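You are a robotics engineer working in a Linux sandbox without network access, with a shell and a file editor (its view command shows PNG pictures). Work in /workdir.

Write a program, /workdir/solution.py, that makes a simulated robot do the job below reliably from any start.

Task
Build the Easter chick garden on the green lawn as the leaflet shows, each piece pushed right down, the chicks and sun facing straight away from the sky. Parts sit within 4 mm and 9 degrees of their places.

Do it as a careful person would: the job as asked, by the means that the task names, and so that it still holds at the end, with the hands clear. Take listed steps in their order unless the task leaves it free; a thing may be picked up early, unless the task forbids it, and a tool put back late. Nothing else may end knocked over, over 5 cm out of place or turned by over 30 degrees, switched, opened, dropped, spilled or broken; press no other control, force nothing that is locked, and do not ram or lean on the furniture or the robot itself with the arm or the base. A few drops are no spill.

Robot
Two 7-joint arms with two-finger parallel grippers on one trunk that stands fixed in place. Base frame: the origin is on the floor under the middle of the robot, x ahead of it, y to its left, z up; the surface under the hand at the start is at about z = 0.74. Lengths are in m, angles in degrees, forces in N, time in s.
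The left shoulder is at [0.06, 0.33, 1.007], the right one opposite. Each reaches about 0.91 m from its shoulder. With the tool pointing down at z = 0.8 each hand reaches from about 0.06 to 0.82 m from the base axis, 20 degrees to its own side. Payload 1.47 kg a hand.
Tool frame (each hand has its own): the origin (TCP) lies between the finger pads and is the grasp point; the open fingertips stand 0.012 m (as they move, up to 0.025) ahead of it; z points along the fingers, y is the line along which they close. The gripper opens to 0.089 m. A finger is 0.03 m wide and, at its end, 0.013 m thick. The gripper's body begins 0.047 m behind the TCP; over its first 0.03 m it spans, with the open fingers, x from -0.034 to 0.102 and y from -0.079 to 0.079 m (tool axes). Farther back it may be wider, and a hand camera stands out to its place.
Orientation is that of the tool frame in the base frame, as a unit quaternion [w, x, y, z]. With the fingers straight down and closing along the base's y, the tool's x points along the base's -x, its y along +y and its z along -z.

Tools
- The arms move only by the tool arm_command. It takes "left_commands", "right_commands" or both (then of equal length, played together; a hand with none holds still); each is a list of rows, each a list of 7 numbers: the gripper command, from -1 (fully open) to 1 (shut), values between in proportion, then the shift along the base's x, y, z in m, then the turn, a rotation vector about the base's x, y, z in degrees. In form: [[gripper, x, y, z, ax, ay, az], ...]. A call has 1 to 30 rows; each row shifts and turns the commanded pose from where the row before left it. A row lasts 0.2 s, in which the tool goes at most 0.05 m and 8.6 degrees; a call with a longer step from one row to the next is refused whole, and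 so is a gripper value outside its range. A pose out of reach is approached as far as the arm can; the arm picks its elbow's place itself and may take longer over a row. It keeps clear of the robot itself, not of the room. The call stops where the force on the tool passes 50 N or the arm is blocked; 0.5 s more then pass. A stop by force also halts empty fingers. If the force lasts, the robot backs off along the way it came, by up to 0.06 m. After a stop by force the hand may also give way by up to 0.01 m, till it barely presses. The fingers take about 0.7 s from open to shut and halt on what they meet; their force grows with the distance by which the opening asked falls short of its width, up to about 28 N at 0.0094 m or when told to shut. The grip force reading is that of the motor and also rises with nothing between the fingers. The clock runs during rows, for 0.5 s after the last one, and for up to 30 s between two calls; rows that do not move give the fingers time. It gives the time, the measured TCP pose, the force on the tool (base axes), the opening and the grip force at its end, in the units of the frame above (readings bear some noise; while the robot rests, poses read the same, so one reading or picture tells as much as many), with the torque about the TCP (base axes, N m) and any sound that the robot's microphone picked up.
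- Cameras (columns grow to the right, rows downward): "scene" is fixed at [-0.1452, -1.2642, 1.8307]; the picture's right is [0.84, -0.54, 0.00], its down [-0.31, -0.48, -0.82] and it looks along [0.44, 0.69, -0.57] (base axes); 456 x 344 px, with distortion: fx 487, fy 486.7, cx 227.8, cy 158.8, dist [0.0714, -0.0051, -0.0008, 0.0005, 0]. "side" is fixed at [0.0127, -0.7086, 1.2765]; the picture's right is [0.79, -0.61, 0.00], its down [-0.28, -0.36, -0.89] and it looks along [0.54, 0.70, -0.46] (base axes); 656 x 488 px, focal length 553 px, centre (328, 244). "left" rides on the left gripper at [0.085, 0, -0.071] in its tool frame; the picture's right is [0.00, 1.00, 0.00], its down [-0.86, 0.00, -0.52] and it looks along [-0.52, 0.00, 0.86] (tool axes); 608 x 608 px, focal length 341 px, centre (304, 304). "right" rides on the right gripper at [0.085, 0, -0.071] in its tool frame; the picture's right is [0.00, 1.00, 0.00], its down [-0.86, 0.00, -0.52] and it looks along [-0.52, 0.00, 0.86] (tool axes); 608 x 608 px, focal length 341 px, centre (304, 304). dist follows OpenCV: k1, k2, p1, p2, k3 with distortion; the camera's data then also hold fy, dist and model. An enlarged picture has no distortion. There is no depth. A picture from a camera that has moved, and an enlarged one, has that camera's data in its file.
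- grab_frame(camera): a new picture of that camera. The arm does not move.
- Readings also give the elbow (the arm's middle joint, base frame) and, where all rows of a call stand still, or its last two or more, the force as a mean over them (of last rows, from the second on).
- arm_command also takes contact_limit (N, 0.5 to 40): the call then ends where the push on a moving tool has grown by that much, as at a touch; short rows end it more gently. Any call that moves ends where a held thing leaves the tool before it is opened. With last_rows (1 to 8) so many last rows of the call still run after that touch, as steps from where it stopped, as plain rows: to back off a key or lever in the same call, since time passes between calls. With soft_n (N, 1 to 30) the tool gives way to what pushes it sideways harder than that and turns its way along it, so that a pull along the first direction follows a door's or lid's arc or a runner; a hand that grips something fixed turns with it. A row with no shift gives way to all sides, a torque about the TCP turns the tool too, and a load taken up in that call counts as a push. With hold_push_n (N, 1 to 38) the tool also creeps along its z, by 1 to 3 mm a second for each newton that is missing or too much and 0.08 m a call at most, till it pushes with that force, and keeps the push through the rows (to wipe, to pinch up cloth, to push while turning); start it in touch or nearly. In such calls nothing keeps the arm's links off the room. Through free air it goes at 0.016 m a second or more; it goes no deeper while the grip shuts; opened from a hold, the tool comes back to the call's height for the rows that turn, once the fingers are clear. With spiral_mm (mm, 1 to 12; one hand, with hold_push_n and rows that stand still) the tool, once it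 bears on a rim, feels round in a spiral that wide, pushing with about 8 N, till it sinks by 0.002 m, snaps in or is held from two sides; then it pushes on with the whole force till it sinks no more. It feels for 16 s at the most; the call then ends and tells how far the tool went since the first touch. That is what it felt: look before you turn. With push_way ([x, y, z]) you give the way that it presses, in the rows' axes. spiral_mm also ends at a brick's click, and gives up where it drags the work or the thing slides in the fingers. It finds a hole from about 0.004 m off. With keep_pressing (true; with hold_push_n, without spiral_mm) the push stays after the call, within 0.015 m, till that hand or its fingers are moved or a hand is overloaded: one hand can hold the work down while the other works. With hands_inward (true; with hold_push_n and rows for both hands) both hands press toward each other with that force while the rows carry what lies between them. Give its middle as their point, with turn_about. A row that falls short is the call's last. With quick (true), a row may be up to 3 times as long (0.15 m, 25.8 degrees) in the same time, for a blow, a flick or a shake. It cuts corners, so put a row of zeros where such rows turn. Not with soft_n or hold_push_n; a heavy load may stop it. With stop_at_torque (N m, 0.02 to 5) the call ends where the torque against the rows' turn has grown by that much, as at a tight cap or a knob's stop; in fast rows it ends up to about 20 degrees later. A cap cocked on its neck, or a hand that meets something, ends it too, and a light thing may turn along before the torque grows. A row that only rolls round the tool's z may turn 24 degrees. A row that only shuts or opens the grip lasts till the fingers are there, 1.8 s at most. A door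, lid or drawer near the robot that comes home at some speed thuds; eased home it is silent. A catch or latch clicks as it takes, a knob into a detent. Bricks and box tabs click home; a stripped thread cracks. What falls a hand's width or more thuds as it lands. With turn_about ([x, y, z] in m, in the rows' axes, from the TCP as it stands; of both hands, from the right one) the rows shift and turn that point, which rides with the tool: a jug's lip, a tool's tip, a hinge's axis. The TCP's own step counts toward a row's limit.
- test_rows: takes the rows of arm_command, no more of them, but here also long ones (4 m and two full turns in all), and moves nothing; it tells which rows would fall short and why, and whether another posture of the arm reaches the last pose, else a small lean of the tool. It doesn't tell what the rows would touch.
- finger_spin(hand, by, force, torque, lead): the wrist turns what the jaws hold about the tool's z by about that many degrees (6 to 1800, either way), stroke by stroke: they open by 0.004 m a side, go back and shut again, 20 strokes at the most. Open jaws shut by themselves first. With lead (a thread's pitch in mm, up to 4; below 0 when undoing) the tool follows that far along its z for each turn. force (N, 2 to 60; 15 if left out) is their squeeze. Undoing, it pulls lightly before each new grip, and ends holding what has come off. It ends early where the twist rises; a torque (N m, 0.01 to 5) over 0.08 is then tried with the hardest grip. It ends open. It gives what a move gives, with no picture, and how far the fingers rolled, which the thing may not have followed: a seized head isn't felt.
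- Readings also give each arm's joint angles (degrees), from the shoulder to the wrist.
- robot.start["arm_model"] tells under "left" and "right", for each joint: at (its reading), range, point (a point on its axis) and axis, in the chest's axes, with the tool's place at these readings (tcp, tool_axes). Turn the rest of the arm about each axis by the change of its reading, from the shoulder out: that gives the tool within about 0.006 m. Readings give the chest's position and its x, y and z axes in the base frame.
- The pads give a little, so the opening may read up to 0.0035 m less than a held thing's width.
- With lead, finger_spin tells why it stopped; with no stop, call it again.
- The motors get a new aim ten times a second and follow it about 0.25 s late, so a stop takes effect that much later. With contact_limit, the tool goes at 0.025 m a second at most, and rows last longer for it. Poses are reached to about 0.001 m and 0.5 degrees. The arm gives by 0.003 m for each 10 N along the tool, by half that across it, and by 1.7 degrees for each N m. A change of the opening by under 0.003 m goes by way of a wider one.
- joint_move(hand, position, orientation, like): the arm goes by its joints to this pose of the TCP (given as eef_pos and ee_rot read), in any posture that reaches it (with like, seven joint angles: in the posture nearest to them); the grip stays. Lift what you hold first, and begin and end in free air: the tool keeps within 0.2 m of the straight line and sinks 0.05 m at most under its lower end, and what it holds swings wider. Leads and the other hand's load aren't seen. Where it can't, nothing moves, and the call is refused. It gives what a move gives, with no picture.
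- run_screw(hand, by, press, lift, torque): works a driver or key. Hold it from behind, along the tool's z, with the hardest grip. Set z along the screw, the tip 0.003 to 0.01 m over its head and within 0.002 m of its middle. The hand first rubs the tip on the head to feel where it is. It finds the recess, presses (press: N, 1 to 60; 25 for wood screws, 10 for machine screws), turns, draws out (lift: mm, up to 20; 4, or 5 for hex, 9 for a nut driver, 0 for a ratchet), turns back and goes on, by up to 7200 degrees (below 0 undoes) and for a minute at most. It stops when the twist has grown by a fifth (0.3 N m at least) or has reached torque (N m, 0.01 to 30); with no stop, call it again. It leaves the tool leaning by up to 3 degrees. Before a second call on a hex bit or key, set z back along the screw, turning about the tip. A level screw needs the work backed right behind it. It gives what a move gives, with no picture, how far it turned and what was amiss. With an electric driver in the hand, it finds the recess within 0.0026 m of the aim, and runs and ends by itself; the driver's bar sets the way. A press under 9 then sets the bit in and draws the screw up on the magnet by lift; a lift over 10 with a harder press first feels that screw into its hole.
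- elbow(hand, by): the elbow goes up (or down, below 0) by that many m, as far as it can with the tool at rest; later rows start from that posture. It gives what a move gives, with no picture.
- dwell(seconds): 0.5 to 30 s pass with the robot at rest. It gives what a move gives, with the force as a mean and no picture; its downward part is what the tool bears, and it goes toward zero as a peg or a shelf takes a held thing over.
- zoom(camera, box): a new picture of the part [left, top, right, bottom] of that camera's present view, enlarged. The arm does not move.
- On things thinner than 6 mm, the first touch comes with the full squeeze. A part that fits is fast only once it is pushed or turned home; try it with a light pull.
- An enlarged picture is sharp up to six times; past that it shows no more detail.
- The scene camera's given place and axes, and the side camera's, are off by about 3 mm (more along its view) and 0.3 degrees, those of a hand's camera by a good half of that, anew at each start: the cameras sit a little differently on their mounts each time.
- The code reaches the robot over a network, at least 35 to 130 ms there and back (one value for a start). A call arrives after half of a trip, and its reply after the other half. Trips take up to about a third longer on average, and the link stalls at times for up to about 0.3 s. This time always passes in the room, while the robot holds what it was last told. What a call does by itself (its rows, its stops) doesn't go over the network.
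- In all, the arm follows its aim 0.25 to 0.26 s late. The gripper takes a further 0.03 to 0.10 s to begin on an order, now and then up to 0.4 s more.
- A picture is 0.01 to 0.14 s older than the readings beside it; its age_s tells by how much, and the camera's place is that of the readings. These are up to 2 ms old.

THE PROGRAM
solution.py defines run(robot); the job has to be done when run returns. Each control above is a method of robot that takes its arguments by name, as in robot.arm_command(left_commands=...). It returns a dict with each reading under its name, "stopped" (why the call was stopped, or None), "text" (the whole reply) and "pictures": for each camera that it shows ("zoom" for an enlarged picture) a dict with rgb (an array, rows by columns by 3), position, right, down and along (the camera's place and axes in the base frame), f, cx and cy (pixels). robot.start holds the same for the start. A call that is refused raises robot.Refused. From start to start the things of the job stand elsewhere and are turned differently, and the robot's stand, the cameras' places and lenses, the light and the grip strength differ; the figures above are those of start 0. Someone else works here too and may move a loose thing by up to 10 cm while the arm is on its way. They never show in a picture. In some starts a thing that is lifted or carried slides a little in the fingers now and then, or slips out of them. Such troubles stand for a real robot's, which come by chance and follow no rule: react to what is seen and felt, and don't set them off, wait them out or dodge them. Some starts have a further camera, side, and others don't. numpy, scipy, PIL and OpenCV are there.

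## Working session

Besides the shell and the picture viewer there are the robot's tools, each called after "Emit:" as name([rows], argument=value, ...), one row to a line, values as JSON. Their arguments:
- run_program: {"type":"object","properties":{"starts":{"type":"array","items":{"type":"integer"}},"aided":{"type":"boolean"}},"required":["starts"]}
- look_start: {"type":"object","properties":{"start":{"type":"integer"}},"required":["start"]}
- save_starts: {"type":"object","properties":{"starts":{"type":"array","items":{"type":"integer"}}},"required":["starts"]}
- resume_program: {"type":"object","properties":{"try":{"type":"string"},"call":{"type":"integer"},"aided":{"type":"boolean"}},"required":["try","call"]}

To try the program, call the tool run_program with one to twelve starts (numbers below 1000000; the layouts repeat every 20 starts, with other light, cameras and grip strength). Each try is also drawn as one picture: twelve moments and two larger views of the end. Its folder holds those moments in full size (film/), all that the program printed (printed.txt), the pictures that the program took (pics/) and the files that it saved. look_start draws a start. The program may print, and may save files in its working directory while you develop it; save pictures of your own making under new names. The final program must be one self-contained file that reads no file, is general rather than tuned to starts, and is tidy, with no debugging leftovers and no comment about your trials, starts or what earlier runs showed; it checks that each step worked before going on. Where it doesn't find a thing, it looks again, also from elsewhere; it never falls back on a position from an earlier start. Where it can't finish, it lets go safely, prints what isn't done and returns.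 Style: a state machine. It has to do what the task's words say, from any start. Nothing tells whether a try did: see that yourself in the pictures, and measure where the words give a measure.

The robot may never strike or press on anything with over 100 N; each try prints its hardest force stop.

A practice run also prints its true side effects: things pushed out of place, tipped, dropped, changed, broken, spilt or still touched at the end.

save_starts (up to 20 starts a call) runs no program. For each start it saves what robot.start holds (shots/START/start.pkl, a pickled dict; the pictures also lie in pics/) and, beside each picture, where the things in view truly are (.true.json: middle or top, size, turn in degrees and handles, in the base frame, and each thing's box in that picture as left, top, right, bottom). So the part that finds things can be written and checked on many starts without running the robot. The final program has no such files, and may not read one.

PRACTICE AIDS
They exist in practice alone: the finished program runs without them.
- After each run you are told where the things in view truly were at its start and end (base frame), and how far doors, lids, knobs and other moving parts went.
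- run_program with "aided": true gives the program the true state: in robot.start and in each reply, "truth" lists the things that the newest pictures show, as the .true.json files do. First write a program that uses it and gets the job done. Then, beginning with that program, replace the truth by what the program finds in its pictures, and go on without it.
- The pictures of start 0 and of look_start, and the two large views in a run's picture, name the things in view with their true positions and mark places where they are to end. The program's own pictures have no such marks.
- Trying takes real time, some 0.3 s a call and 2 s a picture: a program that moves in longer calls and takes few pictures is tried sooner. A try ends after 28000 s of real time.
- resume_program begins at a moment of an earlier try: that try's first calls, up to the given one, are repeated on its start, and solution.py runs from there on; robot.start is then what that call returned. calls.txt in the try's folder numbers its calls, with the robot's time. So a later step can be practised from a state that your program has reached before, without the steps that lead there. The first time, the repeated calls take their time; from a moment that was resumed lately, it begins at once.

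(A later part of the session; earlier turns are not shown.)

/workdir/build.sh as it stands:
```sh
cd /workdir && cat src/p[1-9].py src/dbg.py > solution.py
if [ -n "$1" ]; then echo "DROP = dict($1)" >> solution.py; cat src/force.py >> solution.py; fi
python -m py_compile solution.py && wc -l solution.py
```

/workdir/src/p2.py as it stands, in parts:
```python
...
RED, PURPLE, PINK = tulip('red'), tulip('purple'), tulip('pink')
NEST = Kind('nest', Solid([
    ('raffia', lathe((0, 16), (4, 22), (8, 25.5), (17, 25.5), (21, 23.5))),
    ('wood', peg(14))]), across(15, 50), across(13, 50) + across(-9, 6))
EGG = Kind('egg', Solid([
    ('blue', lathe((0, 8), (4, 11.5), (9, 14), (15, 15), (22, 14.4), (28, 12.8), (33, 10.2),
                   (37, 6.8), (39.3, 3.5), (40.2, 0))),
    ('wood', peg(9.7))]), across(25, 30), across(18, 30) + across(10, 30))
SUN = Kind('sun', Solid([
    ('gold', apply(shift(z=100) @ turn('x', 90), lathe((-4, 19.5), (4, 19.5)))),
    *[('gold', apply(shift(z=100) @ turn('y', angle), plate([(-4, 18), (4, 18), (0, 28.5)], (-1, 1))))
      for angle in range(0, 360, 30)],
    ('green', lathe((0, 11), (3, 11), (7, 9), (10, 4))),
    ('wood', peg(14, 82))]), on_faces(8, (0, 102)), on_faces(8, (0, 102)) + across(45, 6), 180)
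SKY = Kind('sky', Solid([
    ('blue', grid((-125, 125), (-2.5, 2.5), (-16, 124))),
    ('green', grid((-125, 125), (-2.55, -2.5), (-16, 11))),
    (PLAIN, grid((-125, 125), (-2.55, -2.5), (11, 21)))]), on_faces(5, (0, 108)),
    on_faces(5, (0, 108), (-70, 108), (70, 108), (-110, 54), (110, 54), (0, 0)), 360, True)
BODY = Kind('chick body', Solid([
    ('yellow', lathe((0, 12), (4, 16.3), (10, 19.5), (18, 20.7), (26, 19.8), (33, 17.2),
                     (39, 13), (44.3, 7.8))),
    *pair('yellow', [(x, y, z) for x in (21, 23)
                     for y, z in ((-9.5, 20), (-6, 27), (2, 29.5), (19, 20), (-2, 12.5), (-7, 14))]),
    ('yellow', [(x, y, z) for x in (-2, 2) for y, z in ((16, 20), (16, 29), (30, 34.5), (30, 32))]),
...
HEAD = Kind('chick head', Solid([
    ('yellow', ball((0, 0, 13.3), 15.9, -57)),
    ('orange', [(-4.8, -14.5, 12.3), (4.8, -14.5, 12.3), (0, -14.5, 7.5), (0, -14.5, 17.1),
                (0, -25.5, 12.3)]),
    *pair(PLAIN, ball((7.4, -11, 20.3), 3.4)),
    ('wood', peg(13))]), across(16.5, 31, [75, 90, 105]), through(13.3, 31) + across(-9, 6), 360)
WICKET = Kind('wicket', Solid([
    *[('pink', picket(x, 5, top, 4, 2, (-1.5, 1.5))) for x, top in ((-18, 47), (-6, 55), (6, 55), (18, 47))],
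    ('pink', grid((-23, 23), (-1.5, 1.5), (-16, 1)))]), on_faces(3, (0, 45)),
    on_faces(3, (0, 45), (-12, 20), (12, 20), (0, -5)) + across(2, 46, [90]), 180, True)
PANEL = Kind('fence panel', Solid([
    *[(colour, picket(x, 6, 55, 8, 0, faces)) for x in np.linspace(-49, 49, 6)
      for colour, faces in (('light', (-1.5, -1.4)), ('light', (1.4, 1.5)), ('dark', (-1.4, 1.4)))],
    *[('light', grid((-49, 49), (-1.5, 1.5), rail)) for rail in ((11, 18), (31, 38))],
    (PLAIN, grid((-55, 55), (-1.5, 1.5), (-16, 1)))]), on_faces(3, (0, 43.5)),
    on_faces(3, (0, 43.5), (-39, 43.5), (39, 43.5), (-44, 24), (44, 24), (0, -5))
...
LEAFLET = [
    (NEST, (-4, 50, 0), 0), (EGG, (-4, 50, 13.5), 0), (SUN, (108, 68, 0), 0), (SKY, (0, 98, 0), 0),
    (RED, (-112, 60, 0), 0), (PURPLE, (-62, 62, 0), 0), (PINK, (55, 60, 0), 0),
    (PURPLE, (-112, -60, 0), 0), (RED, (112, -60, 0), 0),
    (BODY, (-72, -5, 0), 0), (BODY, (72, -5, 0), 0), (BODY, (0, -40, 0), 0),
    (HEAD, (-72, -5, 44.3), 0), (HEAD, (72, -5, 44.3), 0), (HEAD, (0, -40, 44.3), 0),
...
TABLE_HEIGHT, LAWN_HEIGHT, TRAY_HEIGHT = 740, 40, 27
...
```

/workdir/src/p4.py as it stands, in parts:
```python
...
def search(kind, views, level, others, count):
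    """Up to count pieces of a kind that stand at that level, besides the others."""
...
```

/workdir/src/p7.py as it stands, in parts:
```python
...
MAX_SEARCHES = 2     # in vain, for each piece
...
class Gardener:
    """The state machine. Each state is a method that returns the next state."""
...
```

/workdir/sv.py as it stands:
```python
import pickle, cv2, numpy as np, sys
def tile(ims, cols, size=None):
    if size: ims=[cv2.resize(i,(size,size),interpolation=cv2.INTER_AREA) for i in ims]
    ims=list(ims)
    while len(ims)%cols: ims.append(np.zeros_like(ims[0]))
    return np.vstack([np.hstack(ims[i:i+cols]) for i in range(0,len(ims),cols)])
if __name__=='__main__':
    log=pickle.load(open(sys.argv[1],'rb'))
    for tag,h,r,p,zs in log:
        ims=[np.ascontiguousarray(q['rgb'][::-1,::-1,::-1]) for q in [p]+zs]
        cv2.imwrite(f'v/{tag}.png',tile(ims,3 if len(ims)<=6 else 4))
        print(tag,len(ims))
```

```bash
cd /workdir && cat src/p6.py src/dbg.py src/force.py
```

```text
# ---------------------------------------------------------------- planning

PITCHES = 0, 15, -15, 25, -25, 35, -35, 45, -45, 55, -55
GRASP_DEPTH = 14                         # how far ahead of the tool's origin a grip's point comes to lie
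OFF_CENTRE = (0, 0), (8, 0), (-8, 0), (0, 5)   # how far to the side and short of that it may lie
LIFT, HOVER = 28, 44                     # a piece rises straight by the first, and may swerve by the second
SHALLOW = 6                              # a peg or tab that is in by this much keeps its piece standing

Grasp = namedtuple('Grasp', 'cost hold opening grounded')   # grounded: the fingertips go down to the surface


def slant_cost(pose):
    """How unwelcome the lean of the tool at a pose is."""
    lean = lean_of(pose @ DOWN)
    return lean / 16 + (max(0, lean - 35) / 8) ** 2 if lean < 62 else np.inf


def way_out(pose):
    """Offsets along which the empty hand leaves a pose: back along its fingers, then up."""
    back = -STANDOFF * pose[:3, 2]
    return [share * back for share in (0, .5, 1)] + [back + (0, 0, rise) for rise in (30, 70)]


def clearances(poses, gap, points):
    """For each pose of the gripper, how near it comes to the points."""
    local = (inv(poses)[:, :3] @ np.c_[points, np.ones(len(points))].T).astype(np.float32)
    nearest = np.full(len(poses), 1e4)
    for low, high in hand_boxes(gap)[..., None].astype(np.float32):
        outside = np.maximum(low - local, local - high).clip(0)
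        nearest = np.minimum(nearest, (outside ** 2).sum(1).min(1, initial=1e4))
    return np.sqrt(nearest)


def thinned(points, middle):
    """The points near the middle, and some of those that only the wrist could meet."""
    return points[norm(points - middle, axis=1) < np.where(np.arange(len(points)) % 5, 85, 350)]


def clearance(pose, gap, points, offsets=((0, 0, 0),)):
    """How near the gripper comes to the points at the pose, shifted by any of the offsets."""
    return clearances(moved(pose, offsets), gap, thinned(points, pose[:3, 3])).min()


def grasps(piece, grips, relief=None):
    """The ways to close on a piece that leave the pads enough of it above the ground."""
    in_seat = relief and piece.standing
    for grip, sign in itertools.product(grips, (1, -1)):
        point, axis = apply(piece.pose, grip.point), piece.pose[:3, :3] @ grip.axis
        if abs(axis[2]) > (.85 if piece.kind.flat else .5):
            continue
        by_edges = piece.kind.flat and grip.width > THIN
        closing = sign * (unit(axis * (1, 1, 0)) if by_edges else axis)
        ahead = unit(closing * closing[2] - (0, 0, 1))
        frame = shift(*point)
        frame[:3, :3] = np.c_[np.cross(closing, ahead), closing, ahead]
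        for pitch, (aside, short) in itertools.product(PITCHES, OFF_CENTRE[:1 if in_seat else None]):
            pose = frame @ turn('y', pitch) @ shift(aside, 0, -GRASP_DEPTH - short)
            pads = apply(pose, hand_corners(grip.width)[:16])
            rise = max(0, (relief.under(pads) - pads[:, 2]).max()) if relief else 0
            pose = shift(z=rise) @ pose
            x, _, z = apply(inv(pose), point + np.outer((-.5, .5), axis) * grip.width).T
            bite = min(fingertip(grip.width) - z.max(), 16 - abs(x).max(), 11)
            scoops = by_edges and abs(axis[2]) > .35 and fingertip(grip.width) - z.min() > 4 and abs(x).max() < 16
            if bite > .5 or scoops:
                yield Grasp((11 - max(bite, -7)) ** 2 / 5 + abs(aside) / 8,
                            Hold(piece.kind, grip, inv(pose) @ piece.pose),
                            grip.width + (10 if relief and not in_seat else 16), rise > 0)


def fits_hand(piece, grasp):
    """Whether the hand gets to the grasp, and shuts, without meeting other parts of the piece."""
    pose = piece.pose @ inv(grasp.hold.pose)
    return (clearance(pose, grasp.hold.grip.width + 4, piece.points) > .2
            and clearance(pose, grasp.opening, piece.points, way_out(pose)) > 2)


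class Planner:
    """Rates the ways to take a place's piece and to get it there. Lower costs are better."""

    def __init__(self, arms, place, others, relief):
        self.arms, self.place, self.relief, self.costs = arms, place, relief, {}
        others = [piece for piece in others if piece.support >= SEEN]
        self.obstacles = np.vstack([piece.points for piece in others] + [np.zeros((1, 3))])
        self.fallen = cKDTree(np.vstack([piece.points[:, :2] for piece in others if not piece.standing] + [(0, 0)]))

    def cost(self, arm, pose, gap, hold):
        """How awkward it is for an arm to come to a pose and leave it again."""
        key = arm.name, gap, (pose.round(2) + 0).tobytes()
        if key not in self.costs:
            self.costs[key] = self.rate(arm, pose, gap, hold)
        return self.costs[key]

    def rate(self, arm, pose, gap, hold):
        strain = slant_cost(pose) + arm.strain(pose)
        if strain == np.inf or (strain := strain + arm.strain(arm.raised(pose, hold))) == np.inf:
            return np.inf
        hand = hand_solid(gap, 13).cloud
        points = apply(pose, hand)
        under = (points[:, 2] - self.relief.under(points) - .08 * (fingertip(gap) - 30 - hand[:, 2]).clip(0)).min()
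        if under < -2:
            return np.inf
        room = clearance(pose, gap, self.obstacles, way_out(pose))
        if room < .5 or (room := min(room, self.ascent(pose, hold)[0])) < .5:
            return np.inf
        toward_leaflet = (apply(inv(arm.lawn), points) @ (0, 1, -.3)).max() - 245
        return (strain + max(0, 14 - room) ** 2 / 4 + 30 * ramp(room, 4, 0) + np.clip(6 - under, 0, 5) ** 2
                + (max(0, toward_leaflet) / 10) ** 2)

    def ascent(self, pose, hold):
        """The loaded hand's roomiest way up from a pose, as (its room, the offset at which it hovers)."""
        best = -1, None
        for swerve in [(0, 0)] + ([] if hold.kind.flat else [12 * turn('z', a)[:2, 0] for a in range(0, 360, 45)]):
            offsets = [(0, 0, LIFT / 2), (0, 0, LIFT)] + [(*swerve, HOVER + rise) for rise in (0, 16, 36)]
            best = max(best, (clearance(pose, hold.grip.width, self.obstacles, offsets) - any(swerve), offsets[2]),
                       key=first)
            if best[0] > 9:
                break
        return best

    def seating(self, arm, hold, seat, angles, heading, rise):
        """The easiest of a seat's turns for a held piece that stops short by rise, as (cost, the piece's pose)."""
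        options = [(np.inf, None)]
        if self.fallen.query(apply(seat, hold.kind.solid.cloud)[:, :2], distance_upper_bound=2)[0].min() < 2:
            return options[0]
        for angle in angles:
            target = seat @ turn('z', angle)
            pose = shift(z=rise) @ target @ inv(hold.pose)
            cost = self.cost(arm, pose, hold.grip.width + OPEN_TO_LEAVE, hold)
            options.append((cost + (cost < np.inf and abs(arm.unwound(pose, heading) - heading) / 60), target))
        return min(options, key=first)

    def placing(self, arm, hold, heading):
        return self.seating(arm, hold, arm.lawn @ self.place.pose, range(0, 360, hold.kind.period or 15), heading, 1)

    def parking(self, arm, hold, heading):
        """Back in its tray, turned as it may be, a piece can be taken afresh."""
        home, kind = self.place.piece.home, hold.kind
        if home is None:
            return np.inf, None
        cost, target = self.seating(arm, hold, upright(home, (0, 0, 0)), range(0, 360, 180 if kind.flat else 20),
                                    heading, kind.depth - SHALLOW)
        return cost + 45, target

    @cached_property
    def takes(self):
        """The grasps with which a hand may receive the piece, and the hand's poses in the piece's frame."""
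        kind = self.place.kind
        piece = Piece(kind, np.eye(4))
        grips = [grip for grip in kind.spare_grips if grip.width < THIN] if kind.flat else kind.grips[::2]
        takes = [grasp for grasp in grasps(piece, grips) if fits_hand(piece, grasp)]
        takes.sort(key=lambda grasp: grasp.cost + slant_cost(inv(grasp.hold.pose)))
        return takes, inv([grasp.hold.pose for grasp in takes])

    def passing(self, giver, hold):
        """A hand-over, as (cost, (the giver's pose, the taker's grasp))."""
        taker, (takes, poses) = self.arms[giver is self.arms[0]], self.takes
        hand = np.vstack([hand_solid(hold.grip.width + extra, 13).cloud for extra in (0, OPEN_TO_LEAVE)])
        hand = thinned(apply(inv(hold.pose), hand), takes[0].hold.grip.point)
        rooms = np.full(len(takes), 20.)
        for gap, back, every in ((takes[0].hold.grip.width, 0, 7), (takes[0].hold.grip.width, 0, 1),
                                 (takes[0].opening, 0, 1), (takes[0].opening, STANDOFF / 2, 1)):
            left = rooms > 2.5
            rooms[left] = np.minimum(rooms[left], clearances(poses[left] @ shift(z=-back), gap, hand[::every]))
        ranked, options = [], [(np.inf, None)]
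        for cost, grasp in sorted(((grasp.cost + (20 - room) ** 2 / 12, grasp)
                                   for grasp, room in zip(takes, rooms) if room > 2.5), key=first):
            onward = self.placing(taker, grasp.hold, 180 * taker.side)[0]
            if onward == np.inf:
                onward = self.parking(taker, grasp.hold, 180 * taker.side)[0]
            if onward < np.inf:
                ranked.append((cost + onward, grasp))
            if len(ranked) == 12:
                break
        for cost, grasp in sorted(ranked, key=first)[:3]:
            options += [(35 + cost + effort, (give, grasp)) for effort, give in self.meetings(giver, hold, taker, grasp.hold)]
        return min(options, key=first)

    def meetings(self, giver, hold, taker, taken):
        """Poses of the giver at which the hands lean toward each other about alike, each as (cost, pose)."""
        between = hold.pose @ inv(taken.pose)
        roll = np.degrees(np.arctan2(between[0, 2], between[1, 2]))
        for more, off in itertools.product((0, 15, -15), (0, 20, -20, 40, -40)):
            give = (turn('x', -giver.side * (lean_of(between) / 2 + more)) @ DOWN
                    @ turn('z', roll + off + 180 * (giver.side < 0)))
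            give = shift(STATION, 0, giver.ceiling) @ give @ shift(*-apply(hold.pose, hold.kind.solid.middle))
            give = shift(z=15) @ taker.raised(giver.raised(give, hold) @ between, taken) @ inv(between)
            again = sum(is_near(give, tried, 40, 25) for tried in self.place.tried_grasps)
            yield (lean_of(between) / 30 + (more ** 2 + off ** 2) / 200 + 40 * again + giver.strain(give)
                   + taker.strain(give @ between) + taker.strain(give @ between @ shift(z=-100))), give

    def laying(self, arm, hold):
        """The tool's pose that sets a held piece down in the open, well upright, its top toward the robot."""
        spot, options = self.relief.open_spot(self.obstacles, np.array([STATION, 150 * arm.side])), []
        for heading, pitch in itertools.product(range(0, 360, 30), PITCHES):
            pose = tool_pose((0, 0, 0), heading, pitch)
            points, up = apply(pose @ hold.pose, hold.kind.solid.corners), (pose @ hold.pose)[:3, 2]
            lowest = min(points[:, 2].min(), apply(pose, hand_corners(hold.grip.width)[:16])[:, 2].min())
            pose = shift(*spot - np.r_[points.mean(0)[:2], lowest]) @ pose
            cost = self.cost(arm, shift(z=3) @ pose, hold.grip.width + OPEN_TO_LEAVE, hold)
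            askew = abs((pose @ hold.pose)[2, :3] @ hold.kind.grips[0].axis) if hold.kind.period else 0
            tilt = 0 if hold.kind.flat else max(50, lean_of(pose @ hold.pose)) + 30 * askew
            options.append((min(cost, 1000 + abs(pitch)) + 20 * up[0] + tilt, pose))
        return min(options, key=first)[1]

    def picking(self, arm, limit=np.inf):
        """The best grasp on the piece where it is, counting what has to follow; as (cost, grasp)."""
        piece, options, best, patience = self.place.piece, [], (limit, None), 15
        for grasp in grasps(piece, piece.kind.grips if piece.standing else piece.kind.spare_grips, self.relief):
            pose = piece.pose @ inv(grasp.hold.pose)
            cost = grasp.cost + 40 * sum(is_near(pose, tried, 12, 12) for tried in self.place.tried_grasps)
            at_best = min(slant_cost(inv(grasp.hold.pose)), 35)
            options.append((cost + slant_cost(pose) + at_best, cost, at_best, grasp, pose))
        for least, cost, at_best, grasp, pose in sorted(options, key=first):
            if least >= best[0] or not patience:
                break
            if not fits_hand(piece, grasp):
                continue
            heading = arm.unwound(pose, 90 * arm.side)
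            cost += self.cost(arm, pose, grasp.opening, grasp.hold) + abs(heading - 90 * arm.side) / 200
            if cost + at_best >= best[0]:
                continue
            onward = self.placing(arm, grasp.hold, heading)[0]
            if not piece.standing and onward > 45 and cost + 35 < best[0]:
                onward = min(onward, self.parking(arm, grasp.hold, heading)[0], self.passing(arm, grasp.hold)[0],
                             200 + max(45, lean_of(DOWN @ grasp.hold.pose)) / 2)
                patience -= best[0] < 200
            if cost + onward < best[0]:
                best = cost + onward, grasp
        return best





import pickle, copy
DEBUG = False
np.set_printoptions(precision=1, suppress=True, linewidth=400)
_R = []; _T = []; _TRUTH = [[]]
_run = run
class _Proxy:
    def __init__(s, r): s._r = r; s.start = r.start; s.Refused = r.Refused
    def __getattr__(s, name):
        def call(**kw):
            out = getattr(s._r, name)(**kw)
            _T.append((name, kw, {k: v for k, v in out.items() if k != 'pictures'}))
            if out.get('truth'): _TRUTH.append(out['truth'])
            return out
        return call
def run(robot):
    _R.append(None); _init = Link.__init__
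    def init(self, r): _init(self, r); _R[0] = self
    Link.__init__ = init
    try: _run(_Proxy(robot))
    finally:
        _f.close(); pickle.dump(_T, open('trace.pkl', 'wb'))
        print('end', _R[0].readings['clock'], 'setbacks', _N)
_f = open('log.txt', 'w'); _N = []
def log(*a):
    if a[0] == 'SETBACK': _N.append(str(a[2])[:50])
    print(f'{_R[0].readings["clock"]:6.0f} #{len(_T)}', *[round(x, 2) if isinstance(x, float) else x for x in a], file=_f, flush=True)
def truth(piece):
    try:
        mid = apply(piece.pose, (piece.kind.solid.low + piece.kind.solid.high) / 2)
        things = [t for T in _TRUTH[-3:][::-1] for t in (T['things'] if isinstance(T, dict) else T) if piece.kind.name.split()[-1] in t['name']]
        t = min(things, key=lambda t: round(norm(np.array(t['centre']) * 1000 - mid) / 15))
        return f"true {np.array(t['centre']) * 1000 - mid} yaw {wrap(t['yaw'] - yaw_of(piece.pose)):.0f} tilt {t['tilt']}"
    except Exception as e:
        return ''
def dump(g, views):
    pickle.dump(dict(views=[dict(rgb=v.rgb, pose=v.pose, f=v.focal, c=v.centre, cast=v.cast, screens=[p for _, p in v.screens]) for v in views],
                     pieces=[(p.kind.name, p.pose) for p in g.others(g.place) if p.support >= SEEN], lawn=[a.lawn for a in g.arms], kind=g.place and g.place.kind.name,
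                     truth=_TRUTH[-len(views):]), open(f'dump_{_R[0].readings["clock"]:06.1f}.pkl', 'wb'))
def save(kind, pose, views):
    ims = []
    for v in views:
        im = v.rgb[..., ::-1].copy()
        P, o, c = outline(kind.solid, pose, v, v.screens)
        for u in v.project(apply(pose, P)): cv2.circle(im, tuple(int(x) for x in np.clip(u * 16, -1e5, 1e5)), 20, (255, 0, 255), -1, cv2.LINE_AA, 4)
        ims.append(im[::-1, ::-1])
    cv2.imwrite(f'fit_{_R[0].readings["clock"]:06.1f}_{kind.name.replace(" ", "")}.jpg', np.hstack(ims))

_carry = Gardener.carry; _rng = []; _dropped = set()
def carry(self):
    if not _rng: _rng.append(np.random.default_rng(int(self.robot.start['pictures']['left']['rgb'].astype(np.int64).sum())))
    rng = _rng[0]; i = self.places.index(self.place)
    if i not in _dropped:
        _dropped.add(i)
        if rng.random() < DROP.get(self.place.kind.name.split()[-1], 0):
            arm = self.arm; f = rng.uniform(-.3, 1)
            if f > 0:
                end = self.planner().placing(arm, arm.hold, arm.heading)[1] @ inv(arm.hold.pose); P = arm.pose
                h = arm.heading; arm.travel(arm.raised(shift(*(P[:3, 3] + f * (end - P)[:3, 3])) @ turn('z', f * (arm.unwound(end, h) - h)) @ shift(*-P[:3, 3]) @ P))
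            log('FORCED DROP', self.place.kind.name, f, arm.pose[:3, 3])
            hold, arm.hold = arm.hold, None
            arm.set_opening(hold.grip.width + 8); arm.send([STILL] * 3); arm.set_opening(0); arm.send([STILL]); arm.hold = hold
            raise Setback('forced')
    return _carry(self)
Gardener.carry = carry
```

```bash
cd /workdir && cat src/p7.py
```

```text
# ---------------------------------------------------------------- the job

MAX_TRIES = 8        # at each place
MAX_SEARCHES = 2     # in vain, for each piece
MAX_SETBACKS = 30    # in all


class Place:
    """One line of the leaflet, and the piece that fills it."""

    def __init__(self, kind, position, angle):
        self.kind, self.pose = kind, shift(*position) @ turn('z', angle)
        self.piece, self.done, self.waiting = None, False, False
        self.tries, self.searches, self.tried_grasps = 0, 0, []

    def rests_on(self, other):
        return (self.pose[:2, 3] == other.pose[:2, 3]).all() and self.pose[2, 3] > other.pose[2, 3]


def seat(arm, target, hover):
    """Brings the held piece by way of the hover offset to a hole or slot and pushes it right down.

    Tells whether it got there.
    """
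    kind, hold = arm.hold.kind, arm.hold.pose
    half = kind.solid.high[0] if kind.flat else 0
    tip = np.array([half, 0, -kind.depth])
    slant = max(3, np.degrees(np.arctan(4.5 / half))) if kind.flat else 0

    def at(depth, along=0, across=0, slant=0):
        """The tool's pose that has the peg's tip, or the tab's leading corner, this deep."""
        return target @ shift(half + along, across, -depth) @ turn('y', slant) @ shift(*-tip) @ inv(hold)

    def position():
        return apply(inv(target) @ arm.pose @ hold, tip) - (half, 0, 0)

    def enter():
        """Tries spot after spot till the tip sinks in. A touch well above the surface ends that."""
        arm.travel(above)
        if arm.feel(at(kind.depth - LIFT, *aims[0], slant), step=5, limit=8) and position()[2] > LIFT:
            log('touched very early', position())
            return False
        for number, aim in enumerate(aims):
            start = at(-3.5, *aim, slant)
            if all(arm.feel(start, step=step, limit=5) and position()[2] > 5 for step in (4, 1.5)):
                log('touched early', position())
                return False
            arm.settle(start, apply(hold, tip), (.8, .3, 1.5) if kind.flat else (.6, .6, 1.5))
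            before = position()
            touched = arm.feel(shift(z=-5.5 - position()[2]) @ arm.pose, step=1, limit=3)
            log('  probe', aim, before, '->', position(), touched, arm.reading('ft_force'))
            if position()[2] < -2.2:
                return True
            if position()[2] > 2 and number:
                return False
        return False

    def push():
        if kind.flat:
            across = position()[1]
            touched = arm.feel(at(5, 1.2, across, slant), at(9, 1.2, across), at(12, 0, across), step=1, limit=12)
            log('  level', position(), touched, arm.reading('ft_force'))
        for limit in (8, 12):
            touched = arm.feel(shift(z=-kind.depth - 4.5 - position()[2]) @ arm.pose, step=1.2, limit=limit)
            height = (inv(target) @ arm.pose @ hold)[2, 3]
            log('  push', (inv(target) @ arm.pose @ hold)[:3, 3], touched, arm.reading('ft_force'))
            if height < 2:
                break
        return -4 < height < kind.depth - 4.5

    if kind.flat:
        aims = [(-2.5, across) for across in (0, .5, -.5, 0, 1, -1, 1.6, -1.6)]
    else:
        aims = [(0, 0), (0, 0), (1.6, 0), (-1.6, 0), (0, 1.6), (0, -1.6)]
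    above = shift(*hover) @ at(kind.depth, *aims[0], slant)
    if not (enter() and push()):
        arm.move(shift(z=max(0, LIFT - kind.depth - position()[2])) @ arm.pose, above, step=4)
        return False
    if (load := arm.reading('ft_force')[2]) > 2:
        arm.send([np.r_[0, 0, .3 * load, 0, 0, 0], STILL, STILL])
    return True


class Gardener:
    """The state machine. Each state is a method that returns the next state."""

    def __init__(self, robot):
        self.robot, link = robot, Link(robot)
        self.arms = Arm(link, 'left'), Arm(link, 'right')
        self.places = [Place(*line) for line in LEAFLET]
        self.relief = None
        self.place = None           # the place being filled
        self.arm = self.arms[0]     # the arm at work
        self.plan = None            # what the last state has worked out for the next
        self.attempts = 0           # at getting the held piece anywhere
        self.doubt = False          # whether the held piece may sit otherwise than thought

    def run(self):
        state, setbacks = self.survey, 0
        while state and setbacks < MAX_SETBACKS:
            try:
                state = state()
            except (Setback, self.robot.Refused) as setback:
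                log('SETBACK', state.__name__, setback)
                print(f'Setback in {state.__name__}: {setback}')
                state, setbacks = self.recover, setbacks + 1
        if state:
            self.give_up()
        for place in self.places:
            if not place.done:
                print(f'Not done: the {place.kind.name} at {place.pose[:2, 3]} on the lawn')

    # ---- helpers

    @property
    def piece(self):
        return self.place.piece

    @property
    def helper(self):
        return self.arms[self.arm is self.arms[0]]

    def others(self, place):
        return [other.piece for other in self.places if other is not place]

    def planner(self):
        return Planner(self.arms, self.place, self.others(self.place), self.relief)

    def turn_to(self, piece):
        """Gives the work to the arm on the piece's side, with the other one out of its way."""
        self.arm = self.arms[int(piece.middle[1] < self.arm.lawn[1, 3])]
        self.helper.park()

    def show(self, heading):
        """The helper's picture of the held piece, in the working hand's tool frame."""
        arm, solid = self.arm, self.place.kind.solid
        arm.travel(shift(z=5) @ arm.raised(tool_pose((STATION, 30 * arm.side, arm.ceiling + 65), heading)), still=3)
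        view = self.helper.look(apply(arm.pose @ arm.hold.pose, solid.middle), solid.radius + 20)
        view.pose = inv(arm.pose) @ view.pose
        view.screens = [(arm.shape[0], np.eye(4))]
        return view

    def judge(self, place, views):
        """A place's piece as the working arm's views show it, and whether it sits right."""
        kind, target = place.kind, self.arm.lawn @ place.pose
        attitudes = np.array([target @ yaw for yaw in yaws(kind, 0 if kind.flat else 180)])
        voted = attitudes[vote(kind.solid, views, attitudes, floor=0).argmax()]
        starts = [target, voted] if abs(wrap(yaw_of(inv(target) @ voted), kind.period or 360)) > 8 else [target]
        found = max((match(kind, start, views, self.others(place), (1, 1, 3, 2, 2, 10)) for start in starts),
                    key=lambda piece: piece.support)
        error = inv(target) @ found.pose
        right = (found.support > .25 and norm(error[:2, 3]) < 3.5 and error[2, 3] < 2.8 and lean_of(error) < 6.5
                 and abs(wrap(yaw_of(error), kind.period or 360)) < 4.5)
        log('check' if right else 'FAULT', kind.name, len(views), error[:3, 3], rotvec(error), round(found.support, 2), truth(found))
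        if not right: save(kind, found.pose, views)
        return found, right

    def examine(self, place):
        """A close look from all sides decides whether a place is done."""
        self.turn_to(place.piece)
        views = self.arm.look_round(place.piece.middle, place.kind.solid.radius + 25)
        place.done = self.judge(place, views)[1]
        if not place.done:
            place.piece.support = 0

    # ---- states

    def survey(self):
        """Finds the lawn, calibrates both hand cameras on its holes and finds the pieces."""
        views, pieces = [], []
        for arm in self.arms:
            arm.park()
        for arm in self.arms:
            for x, y in ((530, 0), (530, 150), (530, -150), (620, 0), (450, 0)):
                own = arm.look_from(np.array([x, y * arm.side, TABLE_HEIGHT + LAWN_HEIGHT]), [(20, 70)], 320)
                if own and (lawn := match_lawn(own[0])) is not None:
                    break
            else:
                raise Setback('the lawn was not found')
            own += arm.look_over(lawn[:3, 3])
            lawn, mount, misfit = calibrate(own, lawn)
            log('lawn', arm.name, lawn[:3, 3], rotvec(turn('z', 90) @ lawn), mount[:3, 3], rotvec(mount), round(misfit, 3), len(own))
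            if misfit > .3:
                raise Setback('the lawn could not be measured')
            arm.lawn, arm.mount = lawn, mount
            views += own
        level = np.mean([arm.lawn[2, 3] for arm in self.arms]) - LAWN_HEIGHT + TRAY_HEIGHT
        for kind in (SKY, BODY, HEAD, SUN, NEST, EGG, WICKET, RED, PURPLE, PINK, PANEL):
            pieces += search(kind, views, level, pieces, sum(place.kind is kind for place in self.places))
        log('found', len(pieces), [(p.kind.name[:9], *p.pose[:3, 3].round().astype(int).tolist(), round(yaw_of(p.pose))) for p in pieces])
        if not pieces:
            raise Setback('no piece was found')
        self.relief = Relief(self.arm.lawn, views, pieces)
        for place in self.places:
            target = self.arm.lawn @ place.pose
            place.piece = min((piece for piece in pieces if piece.kind is place.kind),
                              key=lambda piece: norm(piece.middle - target[:3, 3]), default=Piece(place.kind, target))
            pieces = [piece for piece in pieces if piece is not place.piece]
        return self.choose

    def choose(self):
        """Turns to a piece that has to be looked for, else to the next place in the leaflet's order."""
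        left = [place for place in self.places if not place.done and place.searches < MAX_SEARCHES]
        lost = [place for place in left if place.piece.support < SEEN]
        ready = [place for place in left if place.tries < MAX_TRIES and not place.waiting
                 and all(other.done for other in self.places if place.rests_on(other))]
        if not lost + ready:
            return self.review
        self.place = (lost + ready)[0]
        log('==', self.place.kind.name, self.place.pose[:3, 3], 'lost' if lost else '', self.place.tries)
        return self.find if lost else self.pick

    def find(self):
        """Looks for the piece round where it was last known, then all over the table."""
        piece, others = self.piece, self.others(self.place)
        self.place.searches += 1
        found = piece
        for everywhere in (False, True):
            if everywhere:
                self.arm.park()
                views = [view for arm in self.arms for view in arm.look_over(arm.lawn[:3, 3])]
                hint = seek(Piece(piece.kind, self.arm.lawn), 500, views, others, self.relief)
            else:
                self.turn_to(piece)
                spot = np.r_[piece.middle[:2], self.relief.under(piece.middle) + 20]
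                hint = seek(piece, 120, self.arm.look_round(spot, 170), others, self.relief)
            if hint.support > SEEN / 2:
                self.turn_to(hint)
                views = self.arm.look_round(hint.middle, piece.kind.solid.radius + 35)
                found = max(found, seek(hint, 30, views, others, self.relief), key=lambda piece: piece.support)
                save(piece.kind, found.pose, views)
                dump(self, views)
                log('found', found.middle, 'up', found.pose[:3, 2], 'front', -found.pose[:3, 1], found.support, truth(found))
            if found.support > .45:
                break
        if found.support < SURE:
            raise Setback(f'the {piece.kind.name} was not found')
        hover = (found.points[:, 2] - self.relief.under(found.points)).min()
        piece.pose = shift(z=-hover * (abs(hover) < 3 and not found.standing)) @ found.pose
        piece.support = found.support
        self.place.searches -= 1
        return self.choose

    def pick(self):
        """Takes the piece, with the arm and the grasp that suit the rest of its way best."""
        piece, kind = self.piece, self.place.kind
        if lean_of(piece.pose) < 5:
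            piece.pose = upright(piece.pose, kind.grips[0].point)
        planner, best = self.planner(), (np.inf, None, None)
        for arm in (self.arm, self.helper):
            if arm.side * (piece.middle[1] - arm.lawn[1, 3]) > -LAWN_SIZE[0] / 2 - 30:
                cost, grasp = planner.picking(arm, best[0] - 3)
                best = (cost, grasp, arm) if grasp else best
        cost, grasp, arm = best
        if grasp is None:
            log('no room')
            self.place.waiting = True
            return self.choose
        self.place.tries += 1
        self.arm, goal = arm, piece.pose @ inv(grasp.hold.pose)
        standoff = goal @ shift(z=-STANDOFF)
        self.place.tried_grasps.append(goal)
        self.helper.take_post()
        arm.set_opening(grasp.opening)
        arm.travel(arm.raised(shift(z=20) @ standoff), still=3)
        view = arm.look(piece.middle, kind.solid.radius + 25)
        seen = match(kind, piece.pose, [view], self.others(self.place), (1, 1, .05, .1, .1, 1))
        log('pick', arm.name, 'cost', cost, grasp.cost, 'heading', arm.heading, 'lean', lean_of(goal @ DOWN), grasp.hold.grip, grasp.grounded, 'seen', view.shows(piece.middle), (inv(piece.pose) @ seen.pose)[:3, 3], seen.support)
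        if piece.standing and view.shows(piece.middle) and seen.support < SEEN and self.place.tries < 3:
            piece.support = 0
            return self.choose
        piece.support, support = 0, piece.support
        arm.move(standoff)
        arm.settle(standoff, (0, 0, GRASP_DEPTH), (1.5, 1, 3))
        above = shift(z=3 * grasp.grounded) @ goal
        if all(arm.feel(above, step=step, limit=6) and not arm.is_at(above) for step in (5, 2)):
            raise Setback('the fingers met something on the way down')
        arm.settle(above, (0, 0, GRASP_DEPTH), (1, .6, 1))
        if grasp.grounded:
            advance = (fingertip(grasp.hold.grip.width) - fingertip(grasp.opening)) * -goal[2, 2]
            touched = arm.feel(shift(z=-advance - 7) @ arm.pose, step=.8, limit=3)
            log('  ground', touched, (arm.pose - goal)[2, 3] + advance, advance, arm.reading('ft_force'))
            arm.send([np.r_[0, 0, advance - .5, 0, 0, 0], STILL])
            log('  backed', (arm.pose - goal)[2, 3], arm.reading('ft_force'))
        arm.take(grasp.hold._replace(pose=inv(arm.pose) @ piece.pose))
        piece.support, self.attempts, self.doubt = support, 0, not piece.standing
        if piece.standing:
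            self.place.tried_grasps.pop()
        hover = planner.ascent(goal, arm.hold)[1]
        arm.move(shift(z=LIFT) @ arm.pose, shift(*hover) @ arm.pose, step=4, still=0)
        return self.carry

    def carry(self):
        """Decides where the held piece goes next."""
        arm, planner, options = self.arm, self.planner(), [(1000, None, self.put_down)]
        if self.attempts < 4:
            options.append((*planner.placing(arm, arm.hold, arm.heading), self.insert))
        if self.attempts < 6 and min(options, key=first)[0] > (500 if self.piece.standing else 45):
            options.append((*planner.parking(arm, arm.hold, arm.heading), self.restore))
            if self.attempts < 2:
                options.append((*planner.passing(arm, arm.hold), self.hand_over))
        cost, self.plan, state = min(options, key=first)
        log('carry', state.__name__, [round(float(o[0]), 1) for o in options], self.doubt)
        return self.inspect if self.doubt and state != self.put_down else state

    def inspect(self):
        """Measures, from two sides with the helper's camera, how the piece sits in the fingers."""
        arm, (kind, grip, guess) = self.arm, self.arm.hold

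        def bother(heading):
            front = tool_pose((0, 0, 0), heading)[:3, :3] @ guess[:3, :3] @ (0, -1, 0)
            return abs(heading - arm.heading) + (400 * front[1] * arm.side if kind.period == 360 else 0)

        self.helper.take_post()
        middle = min(np.array([90, 180, 270]) * arm.side, key=bother)
        headings = sorted((middle - 45, middle + 45), key=lambda heading: abs(heading - arm.heading))
        views = [self.show(heading) for heading in headings]
        if kind.flat and grip.width < THIN:
            attitudes = [shift(z=GRASP_DEPTH) @ turn('y', angle) @ shift(z=-GRASP_DEPTH) @ guess
                         for angle in span(45, min(4, 250 / norm(kind.solid.high)))]
            offsets = grid(span(21, 1.5), [0], span(21, 1.5))
            votes, which = best_vote(kind.solid, views, attitudes, offsets)
            starts, freedom = [moved(attitudes[which[votes.argmax()]], offsets)[votes.argmax()]], (5, .02, 5, .02, 10, .02)
        else:
            cells = apply(guess, kind.core) + grid(span(18, 3), span(6, 3), span(18, 3))
            starts = [climb(kind.solid, views, np.array([guess] * 8), (5, 3, 1.5))[0], *likely_poses(kind, cells, views)]
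            freedom = 5, 5, 5, 10, 10, 10 if kind.period else .1
        fits = [fit(kind.solid, start, views, [], freedom) for start in (guess, *starts)]
        log('   fits', [(round(float(s), 2), round(norm(rotvec(inv(guess) @ p)))) for p, s in fits])
        pose, support = max(fits, key=lambda f: f[1] + .05 * np.trace(guess[:3, :3].T @ f[0][:3, :3]))
        change = inv(guess) @ pose
        log('held', change[:3, 3], rotvec(change), round(support, 2), 'gap', arm.gap)
        save(kind, pose, views)
        if support > SURE:
            arm.hold, self.doubt = arm.hold._replace(pose=pose), False
        else:
            self.attempts += 3
        return self.carry

    def insert(self):
        """Seats the piece in its place."""
        return self.check if self.leave_in(self.plan) else self.carry

    def restore(self):
        """Seats the piece in its tray again."""
        if not self.leave_in(self.plan):
            return self.carry
        self.piece.support = 0
        return self.choose

    def leave_in(self, target):
        hold = self.arm.hold
        if not seat(self.arm, target, self.planner().ascent(target @ inv(hold.pose), hold)[1]):
            self.attempts, self.doubt = self.attempts + 1, True
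            return False
        self.piece.pose = target
        self.arm.let_go()
        return True

    def hand_over(self):
        """The other hand takes the piece in a grasp that suits its place."""
        giver, taker, (give, grasp) = self.arm, self.helper, self.plan
        between = giver.hold.pose @ inv(grasp.hold.pose)
        self.attempts, self.doubt = self.attempts + 1, True
        self.place.tried_grasps.append(give)
        taker.set_opening(grasp.opening)
        taker.travel(give @ between @ shift(z=-130))
        giver.travel(give, still=2)
        log('hand over', giver.reading('joint angles'), taker.reading('joint angles'), grasp.hold.grip, giver.gap, lean_of(between))
        goal = taker.lawn @ inv(giver.lawn) @ giver.pose @ between
        try:
            taker.move(goal @ shift(z=-STANDOFF), step=20)
            taker.settle(goal @ shift(z=-STANDOFF), (0, 0, GRASP_DEPTH), (1, 1, 3))
            if all(taker.feel(goal, step=step, limit=5) and not taker.is_at(goal) for step in (5, 2)):
                raise Setback('the fingers met something at the hand-over')
            taker.settle(goal, (0, 0, GRASP_DEPTH), (1, .7, 1.5))
            log('  at', (inv(goal) @ taker.pose)[:3, 3], taker.link.readings['text'][-200:].replace('\n', ' '))
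            taker.take(grasp.hold._replace(pose=inv(taker.pose) @ goal @ grasp.hold.pose))
        except Setback:
            taker.let_go()
            taker.move(taker.pose @ shift(z=-80), exact=False)
            raise
        self.arm = taker
        giver.let_go()
        giver.move(giver.pose @ shift(z=-80), exact=False)
        giver.take_post()
        return self.carry

    def put_down(self):
        """Lays the piece down in the open, to be taken anew."""
        arm, hold = self.arm, self.arm.hold
        pose = self.planner().laying(arm, hold)
        arm.travel(shift(z=30) @ pose, exact=False)
        arm.feel(shift(z=-4) @ pose, step=2, limit=4)
        self.piece.pose, self.piece.support = arm.pose @ hold.pose, 0
        arm.let_go()
        return self.choose

    def check(self):
        """Both cameras look at the piece that has just been seated."""
        arm, helper, piece = self.arm, self.helper, self.piece
        arm.travel(arm.raised(shift(z=30) @ arm.pose), still=3)
        views = [each.look(piece.middle, piece.kind.solid.radius + 25) for each in (arm, helper)]
        views[1].pose = arm.lawn @ inv(helper.lawn) @ views[1].pose
        views[1].screens.append(arm.shape)
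        self.place.done = all(view.shows(piece.middle) for view in views) and self.judge(self.place, views)[1]
        if not self.place.done:
            self.examine(self.place)
        for place in self.places:
            place.waiting = False
        return self.choose

    def review(self):
        """Looks the whole garden over; what has been disturbed is done again."""
        self.helper.park()
        views = self.arm.look_from(self.arm.lawn[:3, 3] + (0, 0, 20), ((10, 40), (60, 55), (10, 75)), 330, 190)
        doubtful = [place for place in self.places if place.done and not self.judge(place, views)[1]]
        for place in doubtful:
            self.examine(place)
        if any(not place.done and place.tries < MAX_TRIES for place in doubtful):
            return self.choose
        for arm in self.arms:
            arm.park()
        return None

    def recover(self):
        """Gets the hands clear after a setback. A piece that has left the fingers has to be looked for."""
        arm, hold = self.arm, self.arm.hold
        if hold:
            self.piece.pose, arm.hold = arm.pose @ hold.pose, None
            arm.send([STILL] * 3)
            log('gap', arm.gap, 'at', arm.pose[:3, 3])
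            if arm.grips(hold):
                arm.hold, self.attempts, self.doubt = hold, self.attempts + 2, True
                arm.move(shift(z=LIFT) @ arm.pose, step=4, exact=False)
                self.helper.take_post()
                return self.carry
            self.piece.support = 0
        if not arm.is_at(arm.raised(arm.pose)):
            arm.let_go()
        return self.choose if self.relief else self.survey

    def give_up(self):
        """Sets down whatever is held where it is, and lifts the hands."""
        for arm in self.arms:
            with suppress(Setback, self.robot.Refused):
                if arm.hold:
                    arm.feel(shift(z=arm.lawn[2, 3] - LAWN_HEIGHT - arm.pose[2, 3]) @ arm.pose, step=4, limit=4)
            with suppress(Setback, self.robot.Refused):
                arm.let_go()
                arm.park()


def run(robot):
    Gardener(robot).run()
```

```bash
cd /workdir && cat dev/names.py; echo ------; cat dev/t.py; echo ------; cat dev/fake.py | head -80; ls dev
```

```text
import ast,sys,builtins
src=open('/workdir/solution.py').read(); tree=ast.parse(src)
defined=set(dir(builtins))
for n in ast.walk(tree):
    if isinstance(n,(ast.FunctionDef,ast.ClassDef)): defined.add(n.name)
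    elif isinstance(n,ast.Name) and isinstance(n.ctx,ast.Store): defined.add(n.id)
    elif isinstance(n,ast.arg): defined.add(n.arg)
    elif isinstance(n,ast.alias): defined.add((n.asname or n.name).split('.')[0])
    elif isinstance(n,ast.ExceptHandler) and n.name: defined.add(n.name)
used={n.id for n in ast.walk(tree) if isinstance(n,ast.Name) and isinstance(n.ctx,ast.Load)}
attrs={n.attr for n in ast.walk(tree) if isinstance(n,ast.Attribute)}
print('undefined',used-defined)
print('unused',[n.name for n in ast.walk(tree) if isinstance(n,(ast.FunctionDef,ast.ClassDef)) and n.name not in used|attrs and not n.name.startswith('__')])
print('unused names',{n.id for n in ast.walk(tree) if isinstance(n,ast.Name) and isinstance(n.ctx,ast.Store)}-used)
------
import sys, pickle, time, json, glob
sys.path.insert(0,'/workdir')
LOG=[]
def log(*a): LOG.append(a)
exec(''.join(open(f'/workdir/src/p{i}.py').read() for i in (1,2,3,4) if glob.glob(f'/workdir/src/p{i}.py')))
from sv import tile
np.set_printoptions(precision=2,suppress=True,linewidth=200)
def toolpose(r,h):
    q=r[h+'_ee_rot']; T=shift(*np.array(r[h+'_eef_pos'])*1000); T[:3,:3]=Rotation.from_quat([*q[1:],q[0]]).as_matrix(); return T
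def P_(x, y, yaw): return shift(x, y, 768) @ turn('z', yaw)
TRUE = [(SKY, P_(580, 367, 0)), (SUN, P_(710, 215, -90)), (WICKET, P_(639, 215, -90)), (NEST, P_(550, 212, -90)), (EGG, P_(460, 212, -90))] + [(PANEL, P_(x, y, 0)) for x in (505, 655) for y in (276, 321)] \
  + [(c, P_(x, -405, -90)) for c, x in zip((RED,PURPLE,PURPLE,RED,PINK), (456, 518, 580, 642, 704))] + [(BODY, P_(x, -262, a - 90)) for x, a in ((470, 20), (570, -35), (670, 10))] + [(HEAD, P_(x, -340, a - 90)) for x, a in ((470, -30), (570, 15), (670, -50))]
def overlay(v, things, screens=(), k=1):
    im = cv2.resize(v.rgb[..., ::-1], None, fx=k, fy=k, interpolation=cv2.INTER_CUBIC)
    for s, T in things:
        P,o,c=outline(s,T,v,screens)
        for u in (v.project(apply(T,P))+.5)*k-.5: cv2.circle(im,tuple(int(x) for x in np.clip(u*16,-1e5,1e5)),16,(255,0,255),-1,cv2.LINE_AA,4)
    return np.ascontiguousarray(im[::-1, ::-1])
def survey(n):
    log=pickle.load(open(f'/workdir/runs/010_start{n}/survey.pkl','rb')); out={}
    for hand in ('left','right'):
        V=[l[3] for l in log if l[1]==hand and l[0][:-1]==hand]; V=[View(p,np.eye(4),colour_cast(V[4]['rgb'])) for p in V]
        L=match_lawn(V[0]); L,M,e=calibrate(V,L); out[hand]=(L,M,V,e)
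    return {l[0]:l for l in log},out
KINDS={k.name:k for k,_,_ in LEAFLET}
def load(f):
    d=pickle.load(open(f,'rb')); V=[]; import os
    if 'cast' not in d['views'][0]:
        cs=[colour_cast(cv2.imread(sorted(glob.glob(os.path.dirname(f)+f'/pics/*_{h}.png'))[0])[...,::-1]) for h in ('left','right')]
        def off(c):
            h,s,v=cv2.split(cv2.cvtColor((np.vstack([w['rgb'][::3,::3] for w in d['views']])/c/255).astype(np.float32),cv2.COLOR_RGB2HSV)); m=(abs(h-110)<25)&(s>.35)
            return abs(np.median(h[m])-109) if m.any() else 0
        cast=min(cs,key=off)
    for w in d['views']:
        P=w['pose']; v=View(dict(rgb=w['rgb'],position=P[:3,3]/1000,right=P[:3,0],down=P[:3,1],along=P[:3,2],f=w['f'],cx=w['c'][0]+.5,cy=w['c'][1]+.5),np.eye(4),w['cast'] if 'cast' in w else cast,[(hand_solid(88),p) for p in w['screens']])
        V.append(v)
    return d,V,[Piece(KINDS[n],p) for n,p in d['pieces']]
------
from mock import *
import mock, traceback
pics=r.start['pictures']
class Fake:
    class Refused(Exception): pass
    def __init__(s):
        s.start=r.start; s.R={k:v for k,v in r.start.items() if k!='pictures'}; s.R['stopped']=None; s.h={'left':0.,'right':0.}; s.n=0
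    def arm_command(s,left_commands=None,right_commands=None,**kw):
        s.R=dict(s.R); s.R['stopped']=None
        n,rows=('left',left_commands) if left_commands else ('right',right_commands); arm=G.arms[n=='right']; T=arm.pose
        assert 0<len(rows)<=30
        for row in rows:
            assert norm(row[1:4])<=.05 and norm(row[4:])<=8.6,row
            y0=yaw_of(T@DOWN); T[:3,:3]=spin(row[4:])[:3,:3]@T[:3,:3]; T[:3,3]+=np.array(row[1:4])*1000; s.h[n]+=wrap(yaw_of(T@DOWN)-y0); s.R['clock']+=.2
            if kw and arm.hold and (T@arm.hold.pose)[2,3]<(L@G.place.pose)[2,3] and sys._getframe(3).f_code.co_name=='push': s.R['stopped']='changed'; break
        q=Rotation.from_matrix(T[:3,:3]).as_quat(); s.R[n+'_eef_pos']=T[:3,3]/1000; s.R[n+'_ee_rot']=[q[3],*q[:3]]
        s.R[n+'_joint angles']=[0]*6+[arm.side*(s.h[n]-arm.bearing(T))-185]
        f=sys._getframe(2); w=f.f_locals['hold'].grip.width if f.f_code.co_name=='take' else arm.hold.grip.width if arm.hold else 0
        s.R[n+'_finger_gap']=max(w,(1-rows[-1][0])*44.5)/1000; s.R['clock']+=.7
        return s.R
    def grab_frame(s,camera,box=None):
        arm=G.arms[camera=='right']; C=arm.pose@arm.lens; p=dict(pics[camera],position=C[:3,3]/1000,right=C[:3,0],down=C[:3,1],along=C[:3,2])
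        return dict(pictures={camera:p,'zoom':p})
    zoom=grab_frame
F=Fake(); G=Gardener(F); S._R[0]=G.arms[0].link
S.match_lawn=lambda v:L; S.calibrate=lambda v,l:(L,np.eye(4),0.)
S.search=lambda k,v,l,o,c:[Piece(k,T,1,T) for k2,T in TRUE if k2 is k]
S.Relief=lambda *a:rel; _fit=S.fit
def fit_(solid,guess,*a): _fit(solid,guess,*a); return guess,.8
S.fit=fit_; _seek=S.seek; S.dump=lambda *a:0
def seek_(piece,reach,views,others,relief):
    if not F.n: _seek(piece,reach,views,others,relief); F.n=1
    T=shift(500,0 if not piece.kind.flat else 230,0)@turn('z',-90)@turn('x',90 if piece.kind.flat or piece.kind is SUN else 60); pts=apply(T,piece.kind.solid.cloud)
    return Piece(piece.kind,shift(z=(rel.under(pts)-pts[:,2]).max())@T,.8)
S.seek=seek_
G.run(); print([p.done for p in G.places],F.R['clock'])
base.py
cal.py
cal2.py
checks.py
col.py
e1.py
e2.py
ed.py
fake.py
j1.py
m2.py
m3.py
m4.py
mock.py
models.py
names.py
own.py
reach.py
s1.py
s2.py
s3.py
shape.py
slides.py
t.py
t1.py
t2.py
t3.py
t4.py
t5.py
t6.py
track.py
```

```bash
cd /workdir && cat >> src/force.py <<'EOF'
if DROP.get('only'):
    _survey = Gardener.survey
    def survey(self):
        out = _survey(self)
        for i, place in enumerate(self.places):
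            if i not in DROP['only']: place.searches = MAX_SEARCHES
        return out
    Gardener.survey = survey
    Gardener.review = lambda self: None
EOF
sh build.sh && python dev/names.py && cat > dev/t7.py <<'EOF'
from t import *
for n in map(int,sys.argv[1:]):
    lg,out=survey(n); views=out['left'][2]+out['right'][2]; level=np.mean([out[h][0][2,3] for h in out])-LAWN_HEIGHT+TRAY_HEIGHT
    pieces=[]; t0=time.time()
    for kind in (SKY, BODY, HEAD, SUN, NEST, EGG, WICKET, RED, PURPLE, PINK, PANEL):
        pieces += search(kind, views, level, pieces, sum(k is kind for k,_,_ in LEAFLET))
    print(n,len(pieces),round(time.time()-t0),' '.join(f'{p.kind.name[:3]}{p.support:.2f}' for p in pieces))
EOF
ls -d runs/010_*; cd dev; timeout 500 python t7.py $(ls -d ../runs/010_* | sed 's/.*start//' | head -8)
```

```text
1832 solution.py
undefined set()
unused []
unused names {'_', 'flat', 'spare_grips', 'DEBUG'}
runs/010_start20
runs/010_start21
runs/010_start22
runs/010_start23
20 20 38 sky0.85 chi0.61 chi0.66 chi0.61 chi0.86 chi0.84 chi0.84 sun0.71 nes0.68 egg0.49 wic0.67 red0.55 red0.51 pur0.69 pur0.67 pin0.76 fen0.53 fen0.52 fen0.49 fen0.49
21 20 37 sky0.83 chi0.60 chi0.62 chi0.59 chi0.87 chi0.83 chi0.82 sun0.64 nes0.71 egg0.52 wic0.74 red0.65 red0.63 pur0.80 pur0.79 pin0.81 fen0.55 fen0.54 fen0.54 fen0.53
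22 20 37 sky0.79 chi0.61 chi0.61 chi0.60 chi0.85 chi0.83 chi0.82 sun0.48 nes0.70 egg0.47 wic0.69 red0.56 red0.46 pur0.67 pur0.67 pin0.75 fen0.50 fen0.45 fen0.45 fen0.41
23 20 34 sky0.83 chi0.62 chi0.67 chi0.59 chi0.87 chi0.83 chi0.81 sun0.56 nes0.72 egg0.46 wic0.72 red0.62 red0.55 pur0.80 pur0.76 pin0.78 fen0.53 fen0.51 fen0.52 fen0.50
```

```bash
cd /workdir && sh build.sh "wicket=1,panel=1,only=(15,16,18)"
```

```text
1860 solution.py
```

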